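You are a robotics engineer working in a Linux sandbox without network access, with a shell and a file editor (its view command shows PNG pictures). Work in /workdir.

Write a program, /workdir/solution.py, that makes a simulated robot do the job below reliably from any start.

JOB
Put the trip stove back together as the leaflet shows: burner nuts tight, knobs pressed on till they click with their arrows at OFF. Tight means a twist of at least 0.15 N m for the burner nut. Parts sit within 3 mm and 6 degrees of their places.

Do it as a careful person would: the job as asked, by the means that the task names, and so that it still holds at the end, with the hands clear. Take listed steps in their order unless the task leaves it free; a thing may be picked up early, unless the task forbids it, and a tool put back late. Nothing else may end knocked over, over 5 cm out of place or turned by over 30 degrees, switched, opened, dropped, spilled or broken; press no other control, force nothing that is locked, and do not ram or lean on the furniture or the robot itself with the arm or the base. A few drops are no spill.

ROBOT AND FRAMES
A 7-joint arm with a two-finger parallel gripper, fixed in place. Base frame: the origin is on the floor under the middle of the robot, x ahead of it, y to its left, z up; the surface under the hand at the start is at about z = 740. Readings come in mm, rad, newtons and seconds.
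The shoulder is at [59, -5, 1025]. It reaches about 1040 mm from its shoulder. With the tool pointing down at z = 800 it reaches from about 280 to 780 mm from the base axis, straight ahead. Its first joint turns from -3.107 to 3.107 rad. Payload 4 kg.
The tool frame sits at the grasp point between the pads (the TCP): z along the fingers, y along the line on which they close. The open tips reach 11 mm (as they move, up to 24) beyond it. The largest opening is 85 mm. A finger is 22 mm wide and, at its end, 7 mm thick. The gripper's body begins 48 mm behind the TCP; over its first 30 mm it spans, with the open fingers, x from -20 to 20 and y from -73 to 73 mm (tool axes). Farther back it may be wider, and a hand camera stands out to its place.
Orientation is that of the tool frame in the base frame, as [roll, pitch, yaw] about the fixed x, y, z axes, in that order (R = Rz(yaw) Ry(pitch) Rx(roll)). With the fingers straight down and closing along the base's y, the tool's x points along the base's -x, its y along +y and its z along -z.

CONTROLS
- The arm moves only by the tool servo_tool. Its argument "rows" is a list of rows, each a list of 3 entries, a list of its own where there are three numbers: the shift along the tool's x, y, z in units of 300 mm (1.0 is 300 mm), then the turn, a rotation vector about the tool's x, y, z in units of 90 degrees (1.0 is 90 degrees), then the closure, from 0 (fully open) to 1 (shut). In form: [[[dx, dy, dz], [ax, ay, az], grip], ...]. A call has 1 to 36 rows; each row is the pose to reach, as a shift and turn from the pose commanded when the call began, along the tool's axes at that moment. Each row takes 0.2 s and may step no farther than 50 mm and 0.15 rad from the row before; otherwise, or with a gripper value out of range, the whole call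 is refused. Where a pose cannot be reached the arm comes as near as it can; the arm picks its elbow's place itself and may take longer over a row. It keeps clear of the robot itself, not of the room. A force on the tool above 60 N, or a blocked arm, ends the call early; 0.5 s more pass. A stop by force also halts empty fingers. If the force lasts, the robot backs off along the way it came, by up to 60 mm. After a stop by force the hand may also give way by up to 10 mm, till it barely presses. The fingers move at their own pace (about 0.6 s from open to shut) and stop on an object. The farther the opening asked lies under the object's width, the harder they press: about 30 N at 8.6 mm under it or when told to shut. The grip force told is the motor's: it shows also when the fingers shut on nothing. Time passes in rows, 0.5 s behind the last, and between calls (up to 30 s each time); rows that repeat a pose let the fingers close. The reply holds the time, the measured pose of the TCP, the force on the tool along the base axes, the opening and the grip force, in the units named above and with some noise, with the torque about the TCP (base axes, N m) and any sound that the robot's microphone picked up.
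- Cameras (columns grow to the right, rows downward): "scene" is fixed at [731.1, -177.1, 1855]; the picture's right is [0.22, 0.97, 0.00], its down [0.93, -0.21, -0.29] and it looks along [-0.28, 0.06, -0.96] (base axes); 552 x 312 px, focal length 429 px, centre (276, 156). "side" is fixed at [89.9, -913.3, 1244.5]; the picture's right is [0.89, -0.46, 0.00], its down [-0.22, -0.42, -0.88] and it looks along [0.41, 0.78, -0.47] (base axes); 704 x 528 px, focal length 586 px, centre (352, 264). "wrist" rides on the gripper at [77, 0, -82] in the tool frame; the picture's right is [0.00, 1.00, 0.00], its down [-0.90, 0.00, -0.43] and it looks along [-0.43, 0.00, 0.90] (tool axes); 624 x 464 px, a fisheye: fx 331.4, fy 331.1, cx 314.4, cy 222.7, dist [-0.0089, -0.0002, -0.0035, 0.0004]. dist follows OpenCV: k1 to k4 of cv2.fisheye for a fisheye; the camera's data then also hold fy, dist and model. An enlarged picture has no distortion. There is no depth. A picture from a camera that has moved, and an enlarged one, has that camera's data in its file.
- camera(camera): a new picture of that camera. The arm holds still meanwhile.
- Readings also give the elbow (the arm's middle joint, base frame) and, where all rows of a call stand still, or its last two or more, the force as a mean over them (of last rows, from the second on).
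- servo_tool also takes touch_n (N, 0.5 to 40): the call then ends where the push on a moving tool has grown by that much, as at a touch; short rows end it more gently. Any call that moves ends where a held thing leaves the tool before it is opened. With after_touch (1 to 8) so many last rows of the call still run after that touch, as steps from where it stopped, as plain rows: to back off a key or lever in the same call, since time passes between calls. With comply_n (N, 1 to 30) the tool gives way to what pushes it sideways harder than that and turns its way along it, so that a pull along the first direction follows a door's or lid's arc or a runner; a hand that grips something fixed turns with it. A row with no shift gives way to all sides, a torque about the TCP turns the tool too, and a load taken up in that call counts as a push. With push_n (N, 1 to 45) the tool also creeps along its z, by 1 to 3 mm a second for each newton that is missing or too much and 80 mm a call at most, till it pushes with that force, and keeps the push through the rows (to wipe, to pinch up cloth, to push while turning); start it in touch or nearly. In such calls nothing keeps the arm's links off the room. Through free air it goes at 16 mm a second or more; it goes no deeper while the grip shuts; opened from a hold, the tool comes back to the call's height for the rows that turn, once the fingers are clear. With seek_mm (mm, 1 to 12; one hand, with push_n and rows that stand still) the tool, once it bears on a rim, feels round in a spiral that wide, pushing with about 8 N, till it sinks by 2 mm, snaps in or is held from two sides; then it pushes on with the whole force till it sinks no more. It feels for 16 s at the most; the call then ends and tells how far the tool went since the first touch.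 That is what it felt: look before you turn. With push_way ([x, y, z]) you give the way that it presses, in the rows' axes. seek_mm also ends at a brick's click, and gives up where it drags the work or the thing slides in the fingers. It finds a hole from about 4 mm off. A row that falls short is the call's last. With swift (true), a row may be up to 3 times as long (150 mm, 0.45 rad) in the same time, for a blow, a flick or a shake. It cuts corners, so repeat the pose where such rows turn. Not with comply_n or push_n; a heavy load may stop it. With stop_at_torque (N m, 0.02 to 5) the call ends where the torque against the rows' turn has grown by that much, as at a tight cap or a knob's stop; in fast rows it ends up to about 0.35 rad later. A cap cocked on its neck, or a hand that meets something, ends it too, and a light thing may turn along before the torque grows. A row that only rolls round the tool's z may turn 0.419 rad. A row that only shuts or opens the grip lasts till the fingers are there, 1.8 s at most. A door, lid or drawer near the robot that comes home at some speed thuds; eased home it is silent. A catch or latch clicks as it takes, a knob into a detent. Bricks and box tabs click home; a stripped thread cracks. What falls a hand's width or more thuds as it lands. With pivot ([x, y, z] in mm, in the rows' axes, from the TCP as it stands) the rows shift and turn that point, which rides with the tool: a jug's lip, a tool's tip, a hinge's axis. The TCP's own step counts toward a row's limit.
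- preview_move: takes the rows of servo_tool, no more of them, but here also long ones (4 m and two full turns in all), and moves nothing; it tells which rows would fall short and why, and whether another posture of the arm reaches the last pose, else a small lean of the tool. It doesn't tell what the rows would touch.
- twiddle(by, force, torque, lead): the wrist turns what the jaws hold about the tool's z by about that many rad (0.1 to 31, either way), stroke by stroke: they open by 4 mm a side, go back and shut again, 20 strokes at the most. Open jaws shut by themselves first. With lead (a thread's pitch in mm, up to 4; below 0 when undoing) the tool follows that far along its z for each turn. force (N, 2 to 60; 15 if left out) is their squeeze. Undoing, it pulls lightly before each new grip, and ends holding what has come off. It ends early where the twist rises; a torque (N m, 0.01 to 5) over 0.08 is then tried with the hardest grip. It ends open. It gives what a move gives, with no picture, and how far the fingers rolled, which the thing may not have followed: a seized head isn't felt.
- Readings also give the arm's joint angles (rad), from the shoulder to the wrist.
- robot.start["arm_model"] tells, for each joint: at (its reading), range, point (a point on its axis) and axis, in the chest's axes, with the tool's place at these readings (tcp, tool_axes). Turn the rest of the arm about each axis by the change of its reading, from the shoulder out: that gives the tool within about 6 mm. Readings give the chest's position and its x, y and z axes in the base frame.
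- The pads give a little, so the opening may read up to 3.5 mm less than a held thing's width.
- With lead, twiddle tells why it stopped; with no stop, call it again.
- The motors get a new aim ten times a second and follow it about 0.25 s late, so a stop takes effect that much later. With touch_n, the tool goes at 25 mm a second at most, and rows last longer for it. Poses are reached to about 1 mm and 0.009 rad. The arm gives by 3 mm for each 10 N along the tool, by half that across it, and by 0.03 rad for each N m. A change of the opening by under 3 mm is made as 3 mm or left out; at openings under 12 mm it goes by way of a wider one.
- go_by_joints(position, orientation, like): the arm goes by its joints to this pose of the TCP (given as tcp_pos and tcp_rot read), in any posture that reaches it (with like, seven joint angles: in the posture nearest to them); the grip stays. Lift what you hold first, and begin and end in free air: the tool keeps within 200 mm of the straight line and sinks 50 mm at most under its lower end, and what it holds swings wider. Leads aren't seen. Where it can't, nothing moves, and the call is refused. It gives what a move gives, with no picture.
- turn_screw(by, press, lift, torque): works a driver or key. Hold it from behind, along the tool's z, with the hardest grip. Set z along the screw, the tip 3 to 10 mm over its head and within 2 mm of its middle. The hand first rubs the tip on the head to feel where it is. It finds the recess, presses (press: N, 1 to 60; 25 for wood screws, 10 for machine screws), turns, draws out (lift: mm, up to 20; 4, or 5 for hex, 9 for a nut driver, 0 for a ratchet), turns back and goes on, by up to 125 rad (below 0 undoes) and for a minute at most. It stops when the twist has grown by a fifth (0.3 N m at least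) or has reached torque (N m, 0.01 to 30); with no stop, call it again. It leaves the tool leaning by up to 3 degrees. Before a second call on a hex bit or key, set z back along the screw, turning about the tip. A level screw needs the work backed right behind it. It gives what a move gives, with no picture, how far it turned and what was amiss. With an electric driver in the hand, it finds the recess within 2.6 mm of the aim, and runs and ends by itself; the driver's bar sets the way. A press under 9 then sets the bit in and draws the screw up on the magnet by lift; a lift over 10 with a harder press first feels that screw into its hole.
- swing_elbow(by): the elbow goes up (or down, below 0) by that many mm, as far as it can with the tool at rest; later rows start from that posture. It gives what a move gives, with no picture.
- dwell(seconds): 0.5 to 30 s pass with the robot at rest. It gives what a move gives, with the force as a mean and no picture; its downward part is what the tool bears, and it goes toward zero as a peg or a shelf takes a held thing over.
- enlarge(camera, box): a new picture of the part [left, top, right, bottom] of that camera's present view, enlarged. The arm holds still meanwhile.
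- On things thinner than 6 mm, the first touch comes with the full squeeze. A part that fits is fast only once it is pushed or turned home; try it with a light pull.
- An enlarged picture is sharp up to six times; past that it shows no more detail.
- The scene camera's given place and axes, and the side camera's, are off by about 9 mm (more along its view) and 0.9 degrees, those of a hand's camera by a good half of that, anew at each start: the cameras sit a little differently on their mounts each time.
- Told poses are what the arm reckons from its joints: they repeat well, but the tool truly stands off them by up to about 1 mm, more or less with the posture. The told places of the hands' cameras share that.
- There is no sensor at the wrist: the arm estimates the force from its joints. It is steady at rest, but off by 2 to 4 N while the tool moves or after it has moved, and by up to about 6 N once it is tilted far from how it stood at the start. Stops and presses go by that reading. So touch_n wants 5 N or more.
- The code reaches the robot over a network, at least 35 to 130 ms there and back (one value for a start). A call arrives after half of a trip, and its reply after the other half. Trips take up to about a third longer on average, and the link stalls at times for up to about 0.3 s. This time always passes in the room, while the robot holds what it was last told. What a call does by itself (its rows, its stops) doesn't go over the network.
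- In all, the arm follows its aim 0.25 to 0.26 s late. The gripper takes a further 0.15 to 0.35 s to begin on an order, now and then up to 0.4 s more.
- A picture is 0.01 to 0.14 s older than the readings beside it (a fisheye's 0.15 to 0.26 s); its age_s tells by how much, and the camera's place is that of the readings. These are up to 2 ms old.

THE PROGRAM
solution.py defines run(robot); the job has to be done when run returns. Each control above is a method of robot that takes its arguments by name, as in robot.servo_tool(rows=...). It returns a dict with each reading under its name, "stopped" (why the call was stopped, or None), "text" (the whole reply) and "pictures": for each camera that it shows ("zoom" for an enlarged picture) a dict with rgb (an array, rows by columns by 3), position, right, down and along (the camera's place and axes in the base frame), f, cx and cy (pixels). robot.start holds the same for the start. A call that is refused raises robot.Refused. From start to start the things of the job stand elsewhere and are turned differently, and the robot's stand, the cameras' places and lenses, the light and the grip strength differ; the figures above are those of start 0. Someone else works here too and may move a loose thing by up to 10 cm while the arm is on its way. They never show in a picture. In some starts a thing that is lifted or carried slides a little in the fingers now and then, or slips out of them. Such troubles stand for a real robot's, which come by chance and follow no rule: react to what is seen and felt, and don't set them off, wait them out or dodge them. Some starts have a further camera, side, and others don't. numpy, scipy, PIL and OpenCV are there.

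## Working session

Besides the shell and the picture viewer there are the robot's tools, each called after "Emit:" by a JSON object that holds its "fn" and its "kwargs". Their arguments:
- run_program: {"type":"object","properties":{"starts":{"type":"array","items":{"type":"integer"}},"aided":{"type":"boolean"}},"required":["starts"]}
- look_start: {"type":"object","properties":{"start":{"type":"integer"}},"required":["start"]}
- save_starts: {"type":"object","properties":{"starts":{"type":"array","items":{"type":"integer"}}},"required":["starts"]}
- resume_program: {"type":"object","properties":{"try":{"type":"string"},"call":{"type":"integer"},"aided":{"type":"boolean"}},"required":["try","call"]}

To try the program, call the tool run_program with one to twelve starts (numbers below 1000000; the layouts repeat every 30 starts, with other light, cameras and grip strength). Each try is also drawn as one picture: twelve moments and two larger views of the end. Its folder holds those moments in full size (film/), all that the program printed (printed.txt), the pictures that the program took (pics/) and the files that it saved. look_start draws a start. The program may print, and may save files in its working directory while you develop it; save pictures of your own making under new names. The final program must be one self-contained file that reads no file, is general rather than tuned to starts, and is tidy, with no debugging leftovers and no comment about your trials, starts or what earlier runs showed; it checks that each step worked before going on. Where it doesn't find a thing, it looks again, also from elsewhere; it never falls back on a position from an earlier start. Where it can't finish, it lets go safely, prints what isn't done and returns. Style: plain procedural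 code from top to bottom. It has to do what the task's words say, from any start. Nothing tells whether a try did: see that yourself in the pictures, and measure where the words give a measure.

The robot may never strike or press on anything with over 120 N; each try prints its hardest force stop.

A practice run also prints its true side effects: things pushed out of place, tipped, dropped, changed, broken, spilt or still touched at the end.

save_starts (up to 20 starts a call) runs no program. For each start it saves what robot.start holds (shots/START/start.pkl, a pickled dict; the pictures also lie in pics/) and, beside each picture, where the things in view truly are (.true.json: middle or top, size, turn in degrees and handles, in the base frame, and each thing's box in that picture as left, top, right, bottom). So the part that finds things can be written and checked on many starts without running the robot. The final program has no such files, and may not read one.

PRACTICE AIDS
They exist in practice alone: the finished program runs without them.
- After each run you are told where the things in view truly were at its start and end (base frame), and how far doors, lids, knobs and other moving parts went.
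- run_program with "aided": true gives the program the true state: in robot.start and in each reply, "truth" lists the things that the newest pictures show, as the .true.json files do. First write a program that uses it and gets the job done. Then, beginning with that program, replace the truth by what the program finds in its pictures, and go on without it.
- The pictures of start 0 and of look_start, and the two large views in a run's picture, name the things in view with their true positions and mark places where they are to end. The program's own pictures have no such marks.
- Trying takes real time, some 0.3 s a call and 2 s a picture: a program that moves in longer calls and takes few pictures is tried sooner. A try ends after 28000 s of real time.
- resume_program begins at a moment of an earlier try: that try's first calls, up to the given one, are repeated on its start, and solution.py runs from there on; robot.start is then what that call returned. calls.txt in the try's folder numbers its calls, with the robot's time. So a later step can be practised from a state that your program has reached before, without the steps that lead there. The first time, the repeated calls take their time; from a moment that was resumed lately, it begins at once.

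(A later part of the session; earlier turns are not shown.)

```bash
cd /workdir && cat src/03_see.py src/04_stove.py
```

```text
# ---------------------------------------------------------------- pictures

def told_camera(picture):
    axes = np.column_stack([picture["right"], picture["down"], picture["along"]])
    return np.array(picture["position"], float), Rotation.from_matrix(axes).as_matrix()


def corrected(camera, fix):
    return camera[0] + camera[1] @ fix[:3], camera[1] @ Rotation.from_rotvec(fix[3:]).as_matrix()


def camera_at(pose):
    return pose[0] + pose[1] @ S.mount[0], pose[1] @ S.mount[1]


def project(view, points, camera=None):
    """Array columns and rows at which points appear in a view."""
    eye, axes = camera or corrected(view["camera"], S.fix)
    x, y, z = np.moveaxis((points - eye) @ axes, -1, 0)
    if "dist" in view:
        radius = np.maximum(np.hypot(x, y), 1e-9)
        angle = np.arctan2(radius, z)
        scale = angle * np.polyval([*view["dist"][::-1], 1], angle ** 2) / radius
    else:
        scale = 1 / np.maximum(z, 1e-3)
    return np.stack([view["cx"] + view["f"] * x * scale, view["cy"] + view.get("fy", view["f"]) * y * scale], -1) - 0.5


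def look(at=None, radius=0.0):
    """A picture of the hand's camera: all of it, or enlarged round a point."""
    if at is None:
        view = dict(S.robot.camera(camera="wrist")["pictures"]["wrist"])
    else:
        camera = corrected(camera_at(tool_pose()), S.fix)
        size = np.array(S.lens["rgb"].shape[1::-1])
        half = np.clip(S.lens["f"] * radius / np.linalg.norm(at - camera[0]), 55, size[1] / 2 - 1)
        middle = np.clip(project(S.lens, at, camera), half, size - half)
        box = [int(v) for v in (*(middle - half), *(middle + half))]
        view = dict(S.robot.enlarge(camera="wrist", box=box)["pictures"]["zoom"])
    view.update(camera=told_camera(view), tool=tool_pose(), opening=S.now["grip_width"],
                image=cv2.GaussianBlur(view["rgb"].astype(np.float32), (0, 0), 0.7 if at is None else 1.2))
    return view


def sample(view, pixels):
    pixels = pixels.astype(np.float32)
    return cv2.remap(view["image"], pixels[..., 0], pixels[..., 1], cv2.INTER_LINEAR, borderMode=cv2.BORDER_REPLICATE)


def behind_hand(view, points):
    position, axes = view["tool"]
    eye = (corrected(view["camera"], S.fix)[0] - position) @ axes
    sight = (points - position) @ axes - eye
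    half, tip = view["opening"] / 2, tip_length(view["opening"])
    hidden = np.zeros(points.shape[:-1], bool)
    for x in (21, 16, 12, 8, 4, 0, -4, -8, -12):
        share = (x - eye[0]) / np.minimum(sight[..., 0], -1e-6)
        y, z = abs(eye[1] + share * sight[..., 1]), eye[2] + share * sight[..., 2]
        outer = np.interp(tip - z, [0, 18, 36, 60], [half + 10, half + 13, half + 24, 85])
        hidden |= (share < 1) & (z < (tip + 2 if x <= 12 else tip - 36)) & (y < outer) & ((y > half - 1.5) | (z < -42))
    return hidden


def behind_stove(eye, points):
    origin, axes = S.stove
    eye, points = (eye - origin) @ axes, (points - origin) @ axes
    crossing = points + (eye - points) * (points[..., 2] / (points[..., 2] - eye[2]))[..., None]
    return (points[..., 2] < -8) & (abs(crossing[..., 0]) < 212) & (abs(crossing[..., 1]) < 127)


def in_sight(view, points):
    eye, axes = corrected(view["camera"], S.fix)
    pixels = project(view, points)
    sight = points - eye
    seen = (pixels > 3).all(-1) & (pixels < np.array(view["rgb"].shape[1::-1]) - 4).all(-1)
    seen &= (sight @ axes[:, 2] > 0.55 * np.linalg.norm(sight, axis=-1)) & ~behind_hand(view, points)
    return seen if S.stove is None else seen & ~behind_stove(eye, points)


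def plan_view(view, middle, half, cell):
    """A view redrawn on a level square: its points, their colours and which of them are in sight."""
    steps = np.arange(-int(half / cell), int(half / cell) + 1) * cell
    points = middle + np.stack([*np.meshgrid(steps, steps), np.zeros((len(steps),) * 2)], -1)
    return points, sample(view, project(view, points)), in_sight(view, points)


# ---------------------------------------------------------------- outlines
# An outline is an array of rows: a point on an edge, the level outward normal there, and the sort of
# edge: any, one at a foot (seen only on the side that faces the camera), or one that is white inside.
ANY, FOOT, WHITE = 0, 1, 2


def circle(radius, z, sort=ANY):
    angles = np.linspace(0, 2 * np.pi, int(np.clip(4 * radius, 20, 96)), endpoint=False)
    x, y = np.cos(angles), np.sin(angles)
    return np.column_stack([radius * x, radius * y, 0 * x + z, x, y, 0 * x, 0 * x + sort])


def polygon(corners, z, spacing, sort=ANY):
    """The corners go round anticlockwise."""
    rows = []
    for a, b in zip(np.array(corners, float), np.roll(corners, -1, 0)):
        length = np.linalg.norm(b - a)
        for share in np.linspace(0, 1, max(6, int(length / spacing)) + 4)[2:-2]:
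            rows.append([*(a + share * (b - a)), z, (b[1] - a[1]) / length, (a[0] - b[0]) / length, 0, sort])
    return np.array(rows)


def rectangle(x, y, z, spacing, sort=ANY):
    return polygon([(-x, -y), (x, -y), (x, y), (-x, y)], z, spacing, sort)


STOVE_OUTLINE = rectangle(208, 123, -1.4, 6, WHITE)


def edge_field(channels, seen, weak, power):
    """Unit complex numbers that point across the edges, faded out where these are weaker than weak.

    With power 1 they point to the darker side; power 2 doubles the angle, so that the side does not count."""
    slopes = -(cv2.Sobel(channels, cv2.CV_32F, 1, 0) + 1j * cv2.Sobel(channels, cv2.CV_32F, 0, 1)) / 8
    field = np.atleast_3d(slopes ** power).mean(-1)
    return field / (abs(field) + weak ** power) * cv2.erode(seen.astype(np.uint8), np.ones((3, 3)))


def votes(field, outline, yaw, cell, power):
    """For each cell, the share of the outline that lies on edges if its middle is put there."""
    points = (outline[:, :3] @ about_z(yaw).T)[:, :2] / cell
    size = int(abs(points).max()) + 2
    kernel = np.zeros((2 * size + 1,) * 2, np.complex64)
    columns, rows = np.rint(points + size).astype(int).T
    np.add.at(kernel, (rows, columns), ((outline[:, 3] + 1j * outline[:, 4]) * np.exp(1j * yaw)) ** power / len(outline))
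    return sum(cv2.filter2D(part(field).astype(np.float32), -1, np.ascontiguousarray(part(kernel)),
                            borderType=cv2.BORDER_CONSTANT) for part in (np.real, np.imag))


def find_edges(view, outline, pose, reach):
    """Looks across an outline for the nearest clear edges, up to reach mm away.

    Gives the outline's points in sight, the pixels of their edges, the way across each in mm per pixel,
    and the contrast there."""
    points, normals = pose[0] + outline[:, :3] @ pose[1].T, outline[:, 3:6] @ pose[1].T
    eye, axes = corrected(view["camera"], S.fix)
    distance = np.linalg.norm(eye - points, axis=1)
    seen = in_sight(view, points) & ((outline[:, 6] != FOOT) | (((eye - points) * normals).sum(1) > 0.05 * distance))
    if not seen.any():
        return outline[:0, :3], np.zeros((0, 2)), np.zeros((0, 2)), np.zeros(0)
    points, normals = points[seen], normals[seen]
    scale = view["f"] / (distance[seen] if "dist" in view else (points - eye) @ axes[:, 2])
    pixels = project(view, points)
    along = project(view, points + np.cross(pose[1][:, 2], normals) * 0.1) - pixels
    along /= np.linalg.norm(along, axis=1)[:, None]
    across = along[:, ::-1] * [-1, 1]
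    count = int(2 * reach * scale.mean()) + 4
    steps = np.arange(-count, count + 1) * 0.5
    profile = sum(sample(view, (pixels + shift * along)[:, None] + steps[:, None] * across[:, None])
                  for shift in (-1.5, 0, 1.5)) / 3
    change = profile[:, :-2] - profile[:, 2:]
    slope = np.where(outline[seen, 6:] == WHITE, 1.7 * change[..., 2].clip(0), np.linalg.norm(change, axis=-1))
    peak = (slope[:, 1:-1] >= slope[:, 2:]) & (slope[:, 1:-1] >= slope[:, :-2])
    best = (slope[:, 1:-1] * peak * np.exp(-(steps[2:-2] / steps[-1]) ** 2)).argmax(1) + 1
    index = np.arange(len(best))
    before, at, after = (slope[index, best + k] for k in (-1, 0, 1))
    offset = steps[best + 1] + 0.5 * np.clip(0.5 * (before - after) / np.minimum(before - 2 * at + after, -1e-6), -1, 1)
    contrast = at * peak[index, best - 1] / (profile[index, best + 1].mean(-1) + 30)
    return outline[seen, :3], pixels + offset[:, None] * across, across / scale[:, None], contrast


def misfit(view, edges, pose, camera=None):
    points, pixels, across, _ = edges
    return ((project(view, pose[0] + points @ pose[1].T, camera) - pixels) * across).sum(1)


def clear_edges(view, outline, pose, reach):
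    edges = find_edges(view, outline, pose, reach)
    return [values[edges[3] > 0.04] for values in edges]


def shifted(pose, change):
    return pose[0] + pose[1] @ change[:3], pose[1] @ Rotation.from_rotvec(change[3:]).as_matrix()


def fit(views, outline, pose, slack, reaches):
    """Moves a pose till the outline lies on the edges of the views. slack: how far it may well be off,
    in its own axes (three shifts, three turns); 0 holds a value fast."""
    slack, amounts = np.array(slack, float), np.zeros(6)
    cameras = [corrected(view["camera"], S.fix) for view in views]

    def errors(values, found):
        moved = shifted(pose, values * slack)
        return np.concatenate([misfit(*case, moved, camera) for *case, camera in zip(views, found, cameras)] + [0.3 * values])

    for reach in reaches:
        found = [clear_edges(view, outline, shifted(pose, amounts * slack), reach) for view in views]
        if sum(len(edges[0]) for edges in found) < 8:
            break
        amounts = least_squares(errors, amounts, args=(found,), loss="cauchy", f_scale=max(0.2, reach / 3), max_nfev=20).x
    return shifted(pose, amounts * slack)


def support(view, outline, pose, tolerance=0.5):
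    """The share of an outline that is in sight, and the share of that which lies on edges."""
    edges = find_edges(view, outline, pose, 1.5 * tolerance)
    if len(edges[0]) < 8:
        return 0.0, 0.0
    on_edge = (abs(misfit(view, edges, pose)) < tolerance) & (edges[3] > 0.04)
    return len(on_edge) / (len(outline) - (outline[:, 6] == FOOT).sum() / 2), on_edge.mean()


# ---------------------------------------------------------------- finding the stove

def spot_stove(view):
    """The pose of the white rectangle that faces the robot, or None."""
    middle = view["tool"][0] * [1, 1, 0] + (TABLE_Z + STOVE_HEIGHT) * UP
    points, colours, seen = plan_view(view, middle, 640, 4.0)
    field = edge_field(cv2.GaussianBlur(np.log(colours[..., 2] + 20), (0, 0), 1.6), seen, 0.04, 1)
    whiteness = cv2.blur(colours[..., 2] / (colours[..., 0] + 10) * seen, (40, 40)) / (cv2.blur(seen * 1.0, (40, 40)) + 1e-3)
    best = (-1.0, None)
    for yaw in bearing(middle) - np.pi / 2 + np.arange(-1.3, 1.3, 0.04):
        score = votes(field, STOVE_OUTLINE, yaw, 4.0, 1) * whiteness
        cell = np.unravel_index(score.argmax(), score.shape)
        if score[cell] > best[0]:
            best = score[cell], (points[cell], about_z(yaw))
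    pose = fit([view], STOVE_OUTLINE, best[1], (20, 20, 10, 0.02, 0.02, 0.05), (20, 12, 6, 3))
    share, good = support(view, STOVE_OUTLINE, pose, 2.0)
    return (pose[0], about_z(yaw_of(pose[1]))) if share > 0.45 and good > 0.7 else None


def calibrate():
    """Fits the stove's pose and the true place of the hand's camera to views of the white top."""
    views = []
    for x, y, z, turn, lean in ((0, -60, 280, 0, -0.23), (-115, 0, 135, 1.57, 0), (0, -20, 110, 0, 0.3),
                                (115, 0, 135, -1.57, 0), (0, 0, 110, 0, -0.42)):
        goal = on_stove(x, y, z), attitude(back_heading() + turn, lean)
        follow(between(S.aim, goal) + [goal] * 2)
        views.append(look())
    quality = solve_calibration(views)
    bare = np.array([[x, y, 0] for x in (-180, -20, 20, 180) for y in (-30, 0, 30, 55)])
    S.white = np.median(sample(views[0], project(views[0], S.stove[0] + bare @ S.stove[1].T)[None])[0], axis=0)
    return views if quality > 0.7 else None


def solve_calibration(views):
    rough = S.stove
    slack = np.array([6, 6, 6, 0.01, 0.01, 0.01, 20, 20, 20, 0.05])

    def unpack(amounts):
        values = amounts * slack
        return values[:6], shifted(rough, np.r_[values[6:9], 0, 0, values[9]])

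    def errors(amounts, found):
        fix, stove = unpack(amounts)
        return np.concatenate([misfit(view, edges, stove, corrected(view["camera"], fix))
                               for view, edges in zip(views, found)] + [0.3 * amounts])

    seen = [fit([view], STOVE_OUTLINE, rough, (10, 10, 10, 0.02, 0.02, 0.02), (16, 8, 3)) for view in views]
    amounts = np.zeros(10)
    for reach in (3.0, 2.0, 1.5):
        found = [clear_edges(view, STOVE_OUTLINE, pose, reach) for view, pose in zip(views, seen)]
        amounts = least_squares(errors, amounts, args=(found,), loss="soft_l1" if reach > 2 else "cauchy", f_scale=0.4).x
        S.fix, S.stove = unpack(amounts)
        seen = [S.stove] * len(views)
    return np.mean([support(view, STOVE_OUTLINE, S.stove, 1.0)[1] for view in views])


def find_stove():
    """Finds the stove and calibrates the camera on it. Gives the views that were taken of it."""
    for heading in (0.25, -0.3, 0.8, -0.85, 1.35):
        S.stove, S.fix = None, np.zeros(6)
        go_home(heading)
        S.stove = spot_stove(look())
        views = None if S.stove is None else calibrate()
        if views:
            return views
    raise GiveUp("the stove was not found")


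def open_outline(view, held):
    """The stretches of the stove's outline that no screen hides."""
    points = S.stove[0] + STOVE_OUTLINE[:, :3] @ S.stove[1].T
    lines = points[:, None] + (view["camera"][0] - points)[:, None] * np.linspace(0, 1, 80)[:, None]
    screens = [part["pose"] for part in S.mounted if part["kind"] == SCREEN]
    screens += [held_pose(held)] if held is not None and held["kind"] == SCREEN else []
    hidden = np.zeros(len(points), bool)
    for position, axes in screens:
        hidden |= (abs((lines - position) @ axes - 54 * UP) < [94, 6, 58]).all(-1).any(-1)
    return STOVE_OUTLINE[~hidden]


def stove_in_place(held):
    view = look()
    outline = open_outline(view, held)
    share, good = support(view, outline, S.stove, 1.8)
    return share * len(outline) < 25 or good > 0.4


def overview():
    return on_stove(0, -60, 280), attitude(back_heading(), -0.23)


def find_stove_again(held):
    """Looks at the stove from above. If it has moved, the parts on it have gone along."""
    travel(overview(), held)
    if stove_in_place(held):
        return
    old, S.stove = S.stove, None
    new = spot_stove(look())
    S.stove = old if new is None else (np.array([*new[0][:2], old[0][2]]), new[1])
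    travel(overview(), held)
    view = look()
    S.stove = fit([view], open_outline(view, held), S.stove, (5, 5, 0, 0, 0, 0.02), (6, 3, 1.5))
    for part in S.mounted:
        position, axes = grip_of(old, part["pose"])
        part["pose"] = on_stove(*position), S.stove[1] @ axes


def viewpoint(point, distance):
    """A reachable pose from which the camera looks down on a point as steeply as it can."""
    heading = bearing(point)
    poses = []
    for slant in (0, 0.12, -0.12, 0.25, -0.25, 0.37, 0.5, 0.62):
        axes = attitude(heading, -0.23 - slant)
        eye = point + about_z(heading) @ [-distance * np.sin(slant), 0, distance * np.cos(slant)]
        poses.append((eye - axes @ S.mount[0], axes))
    return min(poses, key=reach_fault)


def begin(robot):
    S.robot, S.now, S.lens = robot, robot.start, robot.start["pictures"]["wrist"]
    S.aim = tool_pose()
    S.closure = 0.0
    first, second = S.now["arm_model"]["point"][:2]
    S.shoulder = S.now["chest position"] + np.array([first[0], first[1], second[2]]) @ S.now["chest axes"]
    eye, axes = told_camera(S.lens)
    S.mount = (eye - S.aim[0]) @ S.aim[1], S.aim[1].T @ axes
    S.fix, S.stove, S.loose, S.mounted = np.zeros(6), None, [], []
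```

```bash
cd /workdir && cat src/05_parts.py src/05b_strays.py
```

```text
# ---------------------------------------------------------------- finding the parts

def outline_of(kind):
    spec = KINDS[kind]
    if "circles" in spec:
        return np.vstack([circle(radius, z, FOOT if z < 2 else ANY) for radius, z in spec["circles"]])
    (length, width), rounding = spec["half"], spec["rounding"]
    z = spec["height"] - rounding
    sides = [[x, side * width, z, 0, side, 0, ANY] for x in np.arange(4 - length, length - 3, 2.5) for side in (-1, 1)]
    ends = [[side * (length - rounding + rounding * np.cos(a)), (width - rounding) * a + rounding * np.sin(a), z,
             side * np.cos(a), np.sin(a), 0, ANY] for a in np.linspace(-0.7, 0.7, 9) for side in (-1, 1)]
    if kind == BAR:
        ends = [[side * length, y, z, side, 0, 0, ANY] for y in np.linspace(-2.5, 2.5, 9) for side in (-1, 1)]
    return np.array(sides + ends)


OUTLINES = {kind: outline_of(kind) for kind in KINDS}
RIMS = {kind: circle(*spec["circles"][0]) if "circles" in spec else OUTLINES[kind] for kind, spec in KINDS.items()}
ARROW = polygon([(-15.5, 0), (-2.3, -3.85), (-2.3, 3.85)], 24.5, 1, WHITE)
KNOB_OUTLINE = np.vstack([OUTLINES[KNOB], ARROW])


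def colours_at(view, pose, points):
    """The colours, against the stove's white, of those of a part's points that are in sight."""
    points = pose[0] + points @ pose[1].T
    return ((sample(view, project(view, points)[None])[0] + 2) / S.white)[in_sight(view, points)]


def right_colour(view, kind, pose):
    rim, inward = RIMS[kind], KINDS[kind]["half"][1] * (1 if "rack" in KINDS[kind] else 0.3)
    colours = colours_at(view, pose, rim[:, :3] - inward * rim[:, 3:6])
    if not len(colours):
        return False
    red, blue = np.median(colours[:, ::2] / colours[:, 1:2], axis=0)
    return {PAN: red < 1.5 and blue > 0.65, BRASS: blue < 0.65, COPPER: red > 1.2 and blue < 0.8,
            KNOB: red > 1.35 and blue > 0.74, SCREEN: red < 0.92}.get(kind, 0.85 < red < 1.27 and blue > 0.8)


def arrow_pose(view, pose):
    """A knob's pose, turned so that the arrow in the model lies on the white one."""
    def contrast(axes):
        white = colours_at(view, (pose[0], axes), np.array([[-x, y, 24.5] for x in (4, 6, 8, 10) for y in (-1, 0, 1)]))
        red = colours_at(view, (pose[0], axes), np.array([[x, y, 24.5] for x in (1, 5, 9) for y in (-2, 2)]))
        return np.mean(white[:, 1]) - np.mean(red[:, 1]) if len(white) > 6 and len(red) else -1

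    axes = max((pose[1] @ about_z(turn) for turn in np.arange(0, 2 * np.pi, 0.07)), key=contrast)
    return fit([view], KNOB_OUTLINE, (pose[0], axes), (1, 1, 0, 0, 0, 0.1), (1.5, 0.8))


def find_kind(view, kind, middle, half, yaws=(0.0,), least=0.58):
    """Upright parts of a kind that stand at the level of middle, within half of it; the best first."""
    rim = RIMS[kind]
    distance = np.linalg.norm(middle + rim[0, 2] * UP - view["camera"][0])
    cell = float(np.clip(distance / 280, 0.7, 1.3))
    points, colours, seen = plan_view(view, middle + rim[0, 2] * UP, half + KINDS[kind]["half"][0] + 3, cell)
    field = edge_field(cv2.GaussianBlur(np.log(colours + 20), (0, 0), 0.8), seen, 0.02, 2)
    scores = np.array([votes(field, rim, yaw, cell, 2) for yaw in yaws])
    score = scores.max(0) * (np.linalg.norm((points - middle)[..., :2], axis=-1) <= half)
    rows, columns = np.nonzero((score >= least) & (score >= cv2.dilate(score, np.ones((9, 9)))))
    found = []
    for row, column in sorted(zip(rows, columns), key=lambda at: -score[at])[:60]:
        pose = points[row, column] - rim[0, 2] * UP, about_z(yaws[scores[:, row, column].argmax()])
        part = dict(kind=kind, pose=pose, score=score[row, column], distance=np.linalg.norm(pose[0] - view["camera"][0]))
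        if not any(overlap(part, other) for other in found) and right_colour(view, kind, pose):
            slack = (2, 2, 0, 0, 0, 0) if "circles" in KINDS[kind] else (5, 2, 0, 0, 0, 0.03)
            part["pose"] = fit([view], OUTLINES[kind], pose, slack, (2.0, 1.0))
            found.append(part)
    return found


def footprint(kind, pose):
    """A part as a box with rounded corners: x, y, yaw, half sizes without the rounding, rounding, top."""
    length, width = KINDS[kind]["half"]
    return [*pose[0][:2], yaw_of(pose[1]), length - width, 0, width, pose[0][2] + KINDS[kind]["height"]]


def side_distance(points, boxes):
    """How far each of the points lies beside each of the boxes."""
    boxes = np.array(boxes, float)
    way = (points[..., 0, None] - boxes[:, 0] + 1j * (points[..., 1, None] - boxes[:, 1])) * np.exp(-1j * boxes[:, 2])
    x, y = abs(way.real) - boxes[:, 3], abs(way.imag) - boxes[:, 4]
    return np.hypot(x.clip(0), y.clip(0)) + np.minimum(np.maximum(x, y), 0) - boxes[:, 5]


def overlap(part, other):
    room = KINDS[part["kind"]]["half"][1] + (12 if part["kind"] == other["kind"] and "rack" in KINDS[part["kind"]] else -4)
    return side_distance(part["pose"][0], [footprint(other["kind"], other["pose"])])[0] < room


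def missing(kind):
    return (4 if "rack" in KINDS[kind] else 2) - sum(part["kind"] == kind for part in S.mounted)


def table_point(point, kind=PAN):
    """The point under this one at which a loose part's foot lies."""
    return np.array([point[0], point[1], S.stove[0][2] - STOVE_HEIGHT + KINDS[kind].get("rack", 0)])


def note_parts(view, kinds, middle, half):
    """Brings the list of loose parts up to date with what a view shows round a point of the table."""
    for kind in [kind for kind in kinds if missing(kind)]:
        yaws = np.arange(0, np.pi, 0.05) if "rack" in KINDS[kind] else (0.0,)
        for part in find_kind(view, kind, table_point(middle, kind), half, yaws):
            if side_distance(part["pose"][0], [stove_boxes()[0]])[0] > (60 if kind == SCREEN else 0):
                note(part)


def note(part):
    """Of two finds in the same spot, the clearer and nearer one stays."""
    rivals = [other for other in S.loose if overlap(part, other) or overlap(other, part)]
    if all(trust(other) <= trust(part) for other in rivals):
        S.loose = [other for other in S.loose if not any(other is rival for rival in rivals)] + [part]


def trust(part):
    return part["score"] - part["distance"] / 1000 + 0.15 * (part["kind"] == PAN)


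def forget(part):
    S.loose = [other for other in S.loose if other is not part]


def find_leaflet(views):
    """The middle of the leaflet's lower edge and its axes: a grey patch that no view sees through."""
    grey = None
    for view in views:
        points, colours, seen = plan_view(view, on_stove(0, 260, -STOVE_HEIGHT), 480, 4.0)
        ratio = np.where(seen, np.minimum((colours[..., 2] + 2) / (colours[..., 0] + 2) * S.white[0] / S.white[2], 0.9), 9)
        grey = ratio if grey is None else np.minimum(grey, ratio)
    field = edge_field(cv2.GaussianBlur(np.minimum(grey, 0.9).astype(np.float32), (0, 0), 1.2), grey < 9, 0.02, 1)
    behind = (points - S.stove[0]) @ S.stove[1][:, 1] > 190
    best = 0.15, (on_stove(0, 140, -STOVE_HEIGHT), S.stove[1]), 330
    for yaw in yaw_of(S.stove[1]) + np.arange(-0.5, 0.5, 0.04):
        score = votes(field, rectangle(208, 95, 0, 6), yaw, 4.0, 1) * behind
        cell = np.unravel_index(score.argmax(), score.shape)
        if score[cell] > best[0]:
            best = score[cell], (points[cell] - about_z(yaw) @ [0, 95, 0], about_z(yaw)), 215
    S.leaflet = best[1:]


def survey(kinds, again=False):
    """Looks over the table from above; again: from other places than the first time."""
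    views = []
    for x, y, z, distance, half in SECOND_SURVEY if again else FIRST_SURVEY:
        racks = z > 0
        if racks and not any("rack" in KINDS[kind] for kind in kinds):
            continue
        travel(viewpoint(on_stove(x, y, z), distance))
        views.append(look())
        note_parts(views[-1], [kind for kind in kinds if ("rack" in KINDS[kind]) == racks], on_stove(x, y), half)
    return views


# ---------------------------------------------------------------- finding a part that has fallen

def middle_of(kind, pose):
    return pose[0] + pose[1][:, 2] * KINDS[kind]["height"] / 2


def is_known(kind, pose):
    """Whether a pose is, near enough, that of a part which is on the lists."""
    return any(np.linalg.norm(middle_of(kind, pose) - middle_of(part["kind"], part["pose"])) < 9
               for part in S.loose + S.mounted if part["kind"] == kind)


def find_round_stray(kind, views, point, half):
    """The pose of a round part that may lie tilted, on the stove or on another part."""
    seeds = []
    for view in views:
        for level in (0, 12, 55, 67, 79, 91):
            seeds += find_kind(view, kind, table_point(point) + level * UP, half, least=0.33)[:4]
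    best = 0.5, None
    for seed in sorted((seed for seed in seeds if not is_known(kind, seed["pose"])), key=lambda seed: -seed["score"])[:14]:
        for tilt in ((0, 0), (0.25, 0), (-0.25, 0), (0, 0.25), (0, -0.25)):
            pose = fit(views, OUTLINES[kind], shifted(seed["pose"], np.r_[0, 0, 0, tilt, 0.0]), (5, 5, 12, 0.2, 0.2, 0), (5, 2.5, 1.2))
            shares, goods = np.transpose([support(view, OUTLINES[kind], pose, 0.7) for view in views])
            score = shares @ goods / max(shares.sum(), 1.5) - 0.1 * np.linalg.norm(pose[1][:2, 2])
            if score > best[0] and not is_known(kind, pose) and right_colour(views[shares.argmax()], kind, pose):
                best = score, pose
    return best


def paint_volume(kind, views, corner, counts, cell):
    """For each cell of a block of space, how deep it lies in the patches of a kind's colour in all views."""
    points = corner + cell * np.stack(np.meshgrid(*map(np.arange, counts), indexing="ij"), -1).reshape(-1, counts[2], 3)
    depths = []
    for view in views:
        red, green, blue = np.moveaxis((view["image"] + 6) / S.white, -1, 0)
        paint = (red < 0.9 * green if kind == SCREEN else (blue > 0.85 * red) & (red > 0.85 * green) & (green < 0.55)).astype(np.uint8)
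        depth = cv2.distanceTransform(paint, cv2.DIST_L2, 5) - cv2.distanceTransform(1 - paint, cv2.DIST_L2, 5)
        depth = sample(dict(image=depth), project(view, points)) * np.linalg.norm(points - view["camera"][0], axis=-1) / view["f"]
        depths.append(np.where(in_sight(view, points), depth.clip(-12, 5), np.nan))
    seen = np.isfinite(depths).sum(0)
    return np.where(seen > 1, np.nansum(depths, 0) / np.maximum(seen, 1), -4).reshape(counts), points.reshape(*counts, 3)


def find_stray_bar(views, point, half):
    """The pose of a bar that may lie anyhow: many guesses, each bettered by small random steps."""
    cell, corner = 3.0, table_point(point) - [half + 80, half + 80, 3]
    volume, points = paint_volume(BAR, views, corner, (int((half + 80) / 1.5),) * 2 + (50,), cell)
    known = [footprint(part["kind"], part["pose"]) for part in S.loose + S.mounted if part["kind"] in (BAR, PLATE)]
    dark = np.argwhere(volume > -4)
    for box in known:
        places = points[tuple(dark.T)]
        volume[tuple(dark[(side_distance(places, [box])[:, 0] < 4) & (abs(places[:, 2] - box[6] + 6) < 26)].T)] = -4
    rail = np.array([[x, 0, 0] for x in np.linspace(-74, 74, 13)])
    shape = np.vstack([rail, [[x, 0, -z] for x in (-70, 70) for z in np.linspace(12, 54, 6)]])

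    def scores(guesses, model):
        axes = Rotation.from_euler("xyz", guesses[:, 3:]).as_matrix()
        places = (guesses[:, None, :3] + model @ axes.transpose(0, 2, 1) - corner) / cell
        return map_coordinates(volume, np.moveaxis(places, -1, 0), order=1, cval=-12).mean(1)

    seeds, random = points[volume > 1.5], np.random.default_rng(0)
    if not len(seeds):
        return 0, None
    guesses = np.hstack([random.choice(seeds, 150000), random.uniform([0, -0.7, 0], [0, 0.7, np.pi], (150000, 3))])
    guesses = np.repeat(guesses[np.argsort(-scores(guesses, rail))[:250]], 12, 0)
    guesses[:, 3] = random.uniform(-np.pi, np.pi, len(guesses))
    for size in np.geomspace(7, 0.2, 120):
        tries = guesses + size * random.normal(size=guesses.shape) * (random.random(guesses.shape) < 0.4) * [1, 1, 1, 0.04, 0.015, 0.015]
        old, new = scores(guesses, shape), scores(tries, shape)
        guesses = np.where((new > old)[:, None], tries, guesses)[np.argsort(-np.maximum(old, new))[:int(len(old) * 0.98)]]
    axes = Rotation.from_euler("xyz", guesses[0, 3:]).as_matrix()
    return max(old.max(), new.max()), (guesses[0, :3] - 57 * axes[:, 2], axes)
```

```bash
cd /workdir && cat src/06_plan.py src/dev.py
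```

```text
# ---------------------------------------------------------------- keeping clear of things

def stove_boxes():
    local = [(0, 0, 208, 123, 2, 0), (218, 40, 6, 20, 2, -8), (0, 112, 198, 6, 2, 24)]
    local += [(x, y, 5, 6, 3, 24) for x in (-200.5, 200.5) for y in (-79, 100)]
    local += [(x, y, 0, 0, 9, 12) for x, y in SOCKETS] + [(x, y, 0, 0, 4, 13) for x, y in STEMS]
    local += [(x, y, 0, 0, radius, top) for x, y in POSTS for radius, top in ((9, 32), (3, STUD_TIP))]
    return [[*on_stove(x, y)[:2], yaw_of(S.stove[1]), a, b, rounding, S.stove[0][2] + top]
            for x, y, a, b, rounding, top in local]


def obstacles(but=None):
    parts = [part for part in S.loose + S.mounted if part is not but]
    racks = [[*part["pose"][0][:2], yaw_of(part["pose"][1]), 80, 16, 10, part["pose"][0][2] + 22]
             for part in S.loose if "rack" in KINDS[part["kind"]]]
    return np.array(stove_boxes() + racks + [footprint(part["kind"], part["pose"]) for part in parts])


def hand_shape(opening, held=None):
    """Balls (x, y, z, radius) in the tool's frame that fill the hand and the part that it holds."""
    half, tip = opening / 2, tip_length(opening)
    finger = [(x, half + 3.5, tip - 3.5, 4) for x in (-7.5, 0, 7.5)] + [(x, half + 4.5, tip - 20, 5.5) for x in (-6, 6)]
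    finger += [(x, half + 9, tip - 40, 9) for x in (-4, 4)]
    finger += [(0, half + 19, tip - 54, 14), (0, 34 + 0.27 * opening, -60, 18), (0, 20, -68, 22)]
    balls = [(x, side * y, z, radius) for x, y, z, radius in finger for side in (-1, 1)]
    balls += [(0, 0, -115, 46), (0, 0, -175, 48), (0, 0, -240, 52), (0, 0, -310, 65), (*(S.mount[0] - 10 * UP), 28)]
    if held is not None:
        rim = RIMS[held["kind"]][::5, :3] * [1, 1, 0]
        balls += [(*point, 2) for point in held["grip"][0] + (np.vstack([rim, rim / 2]) + 2 * UP) @ held["grip"][1].T]
    return np.array(balls, float)


def ball_places(poses, shape):
    return np.array([position + shape[:, :3] @ axes.T for position, axes in poses])


def room_gap(poses, shape):
    """The least distance to the leaflet and to the end of the stretch of table that is looked over."""
    places = ball_places(poses, shape)
    (origin, axes), half = S.leaflet
    x, y, z = np.moveaxis((places - origin) @ axes, -1, 0)
    leaflet = np.maximum.reduce([abs(x) - half, (0.5 * z - y) / 1.12, y - 200, z - 290])
    return (np.minimum(leaflet, 650 + (places - S.stove[0]) @ S.stove[1][:, 0]) - shape[:, 3]).min()


def clearance(poses, shape, boxes):
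    places = ball_places(poses, shape)
    beside, over = side_distance(places, boxes), places[..., 2, None] - boxes[:, 6]
    gaps = np.hypot(beside.clip(0), over.clip(0)) + np.minimum(np.maximum(beside, over), 0) - shape[:, 3, None]
    return min(gaps.min(), room_gap(poses, shape))


def route(stops, shape, margin):
    """Poses through the stops, raised where something is in the way and kept within reach."""
    poses = [stops[0]] + [pose for a, b in zip(stops, stops[1:]) for pose in between(a, b, 14)]
    places, boxes = ball_places(poses, shape), obstacles()
    room = (shape[:, 3, None] + margin) ** 2 - side_distance(places, boxes).clip(0) ** 2
    floors = np.where(room > 0, boxes[:, 6] + np.sqrt(room.clip(0)), 0).max(-1)
    floors = np.maximum(floors, S.stove[0][2] - STOVE_HEIGHT + margin + shape[:, 3])
    heights = np.array([pose[0][2] for pose in poses]) + (floors - places[..., 2]).max(1).clip(0)
    heights = np.array([heights[max(0, i - 4):i + 5].max() for i in range(len(poses))])
    heights = np.minimum(np.maximum.accumulate(heights), np.maximum.accumulate(heights[::-1])[::-1])
    path = []
    for i in [*range(0, len(poses) - 1, 3), len(poses) - 1]:
        position, axes = np.array([*poses[i][0][:2], heights[i]]), poses[i][1]
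        span = wrist_of((position, axes)) - S.shoulder
        limits = np.sqrt(np.maximum(np.square(WRIST_RANGE) - span[2] ** 2, 170 ** 2))
        position[:2] += span[:2] * (np.clip(np.hypot(*span[:2]), *limits) / np.hypot(*span[:2]) - 1)
        path.append((position, axes))
    return path + [stops[-1]]


def travel(goal, held=None):
    """Takes the hand, with what it holds, to a pose by a way that is free. True if it got there."""
    shape = hand_shape(max(S.now["grip_width"], (1 - S.closure) * FULL_OPENING), held)
    ends = [(pose[0] - S.stove[0]) @ S.stove[1] for pose in (S.aim, goal)]
    choices = [[S.aim, goal]]
    for (x, y, z), axes in zip(ends, (S.aim[1], goal[1])):
        if y > 40:
            choices += [[S.aim, (on_stove(x + shift, 20, z), axes), goal] for shift in (0, -50)]
    margin = 16 if held is None else 12 + depth_of(held["kind"])
    paths = [route(stops, shape, margin) for stops in choices]
    path = min(paths, key=lambda poses: len(poses) + max(0, 30 - room_gap(poses[2:-2] or poses, shape)))
    rows = []
    for pose in path:
        last = rows[-1] if rows else S.aim
        way = pose[0] - last[0]
        if np.linalg.norm(way) + 100 * np.linalg.norm(pose[1] - last[1]) > 0.01:
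            rest = 2 if abs(way[2]) > 8 > np.hypot(*way[:2]) else 0
            rows += [last] * rest + between(last, pose, 40) if way[2] < 0 else between(last, pose, 40) + [pose] * rest
    arrived = follow(rows + [goal] * 2)
    if arrived and catch_up():
        arrived = follow(between(S.aim, goal) + [goal])
    return arrived


def depth_of(kind):
    """How far the fingers reach down a part: so far it may slide and still be held."""
    return KINDS[kind]["height"] - KINDS[kind]["tips"]


def holding(kind, pose, heading, lean):
    """The tool's pose that holds an upright part. The pads take a screen wholly under its bead."""
    spec, axes = KINDS[kind], attitude(heading, lean)
    aside = np.clip(20 * lean, -4, 4) if spec["height"] < 12 else 0
    corner = 11 * abs(np.sin(lean)) * (-1 if kind == SCREEN else 1)
    tips = pose[0] + about_z(heading) @ [-aside, 0, spec["tips"] + corner]
    return tips - axes[:, 2] * tip_length(spec["width"]), axes


def grip_of(tool, pose):
    """A part's pose in the tool's frame."""
    return (pose[0] - tool[0]) @ tool[1], tool[1].T @ pose[1]


def carrying(pose, grip):
    """The tool's pose that puts a gripped part at a pose."""
    axes = pose[1] @ grip[1].T
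    return pose[0] - axes @ grip[0], axes


def lifted(pose, height):
    return pose[0] + height * UP, pose[1]


def plan_grasp(part, place, avoid=()):
    """The best way to take a part and set it at its place: the tool's pose at the part, the opening to
    come with, and the part's pose as it is taken and as it is to stand."""
    kind, (position, axes) = part["kind"], part["pose"]
    spec = KINDS[kind]
    if "rack" in spec:
        ways = [(yaw_of(axes) + a, yaw_of(place[1]) + b) for a in (0, np.pi) for b in (0, np.pi)]
    elif kind == KNOB:
        ways = [(yaw_of(axes) + turn, yaw_of(place[1]) + turn) for turn in np.arange(-3, 3, 0.2)]
    else:
        ways = [(back_heading() + turn, back_heading()) for turn in np.arange(-3, 3, 0.2)]
    boxes, lift = obstacles(part), 40 if kind == SCREEN else 80
    best = (np.inf,)
    for heading, final in ways:
        taken, placed = (position, about_z(heading)), (place[0], about_z(final))
        for lean in sorted(np.arange(-0.48, 0.41, 0.04), key=abs):
            pick, put = holding(kind, taken, heading, lean), holding(kind, placed, final, lean)
            cost = (400 if "rack" in spec else 60) * abs(lean) + 3 * abs(wrap(heading - final)) + 4 * abs(wrap(final - back_heading()))
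            cost += 20 * sum(abs(wrap(heading - other)) < 0.5 for other in avoid)
            cost += 10 * sum(reach_fault(pose) for pose in (pick, lifted(pick, lift), put, lifted(put, 70)))
            for spare in (16, 12, 9):
                if cost >= best[0]:
                    break
                opening = spec["width"] + spare
                gap = clearance([pick, lifted(pick, 30)], hand_shape(opening), boxes)
                gap = min(gap, clearance([put], hand_shape(spec["width"] + 8)[10:], boxes))
                total = cost + (16 - spare) + 0.5 * max(0, 20 - gap) + 10 * max(0, 5 - gap)
                if total < best[0]:
                    best = total, pick, opening, taken, placed
    return best[1:]


def hover(pick, part):
    """A pose over a grasp from which the camera sees all of the part."""
    rim = part["pose"][0] + RIMS[part["kind"]][:, :3] @ part["pose"][1].T
    shape, boxes = hand_shape(KINDS[part["kind"]]["width"] + 16), obstacles()
    choices = [(pick[0] + height * UP - back * pick[1][:, 0] * [1, 1, 0], pick[1])
               for height in (65, 90, 125) for back in (0, 25, 50)]
    return min(choices, key=lambda pose: 10 * reach_fault(pose) + 0.05 * np.linalg.norm(pose[0] - pick[0])
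               + 60 * behind_stove(camera_at(pose)[0], rim).mean() + max(0, 15 - clearance([pose], shape, boxes)))


# ================= development only
import pickle, time
DEVLOG = []
_look = look
def look(at=None, radius=0.0):
    import inspect
    view = _look(at, radius)
    rec = {k: v for k, v in view.items() if k not in ("image", "rgb")}
    rec.update(png=cv2.imencode(".png", view["rgb"], [cv2.IMWRITE_PNG_COMPRESSION, 1])[1], tag=[f.function for f in inspect.stack(0)[1:3] if f.function != "look_at"][0], t=S.now["t"], zoom=at is not None, at=at,
               truth=S.now.get("truth"), joints=S.now["joint angles"],
               state={k: v for k, v in vars(S).items() if k not in ("robot", "now", "lens")})
    with open("log.pkl", "ab") as f:
        pickle.dump(rec, f)
    return view
def say(*a):
    with open("say.txt", "a") as f:
        print("[%6.1f]" % S.now["t"], *a, file=f)
np.set_printoptions(precision=2, suppress=True, linewidth=200)
_begin = begin
def begin(robot):
    class R:
        Refused = robot.Refused
        start = robot.start
        def __getattr__(self, name):
            def call(**k):
                r = getattr(robot, name)(**k)
                if "tcp_pos" in r:
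                    with open("calls.pkl", "ab") as f:
                        pickle.dump((name, k, {a: b for a, b in r.items() if a != "pictures"}), f)
                    if "heard" in r["text"]:
                        say("HEARD", name, r["text"].split("heard")[1].split("\n")[0])
                return r
            return call
    _begin(R())
def dev_steps(s):
    return s
def dev_force(kind, attempt):
    return False
```

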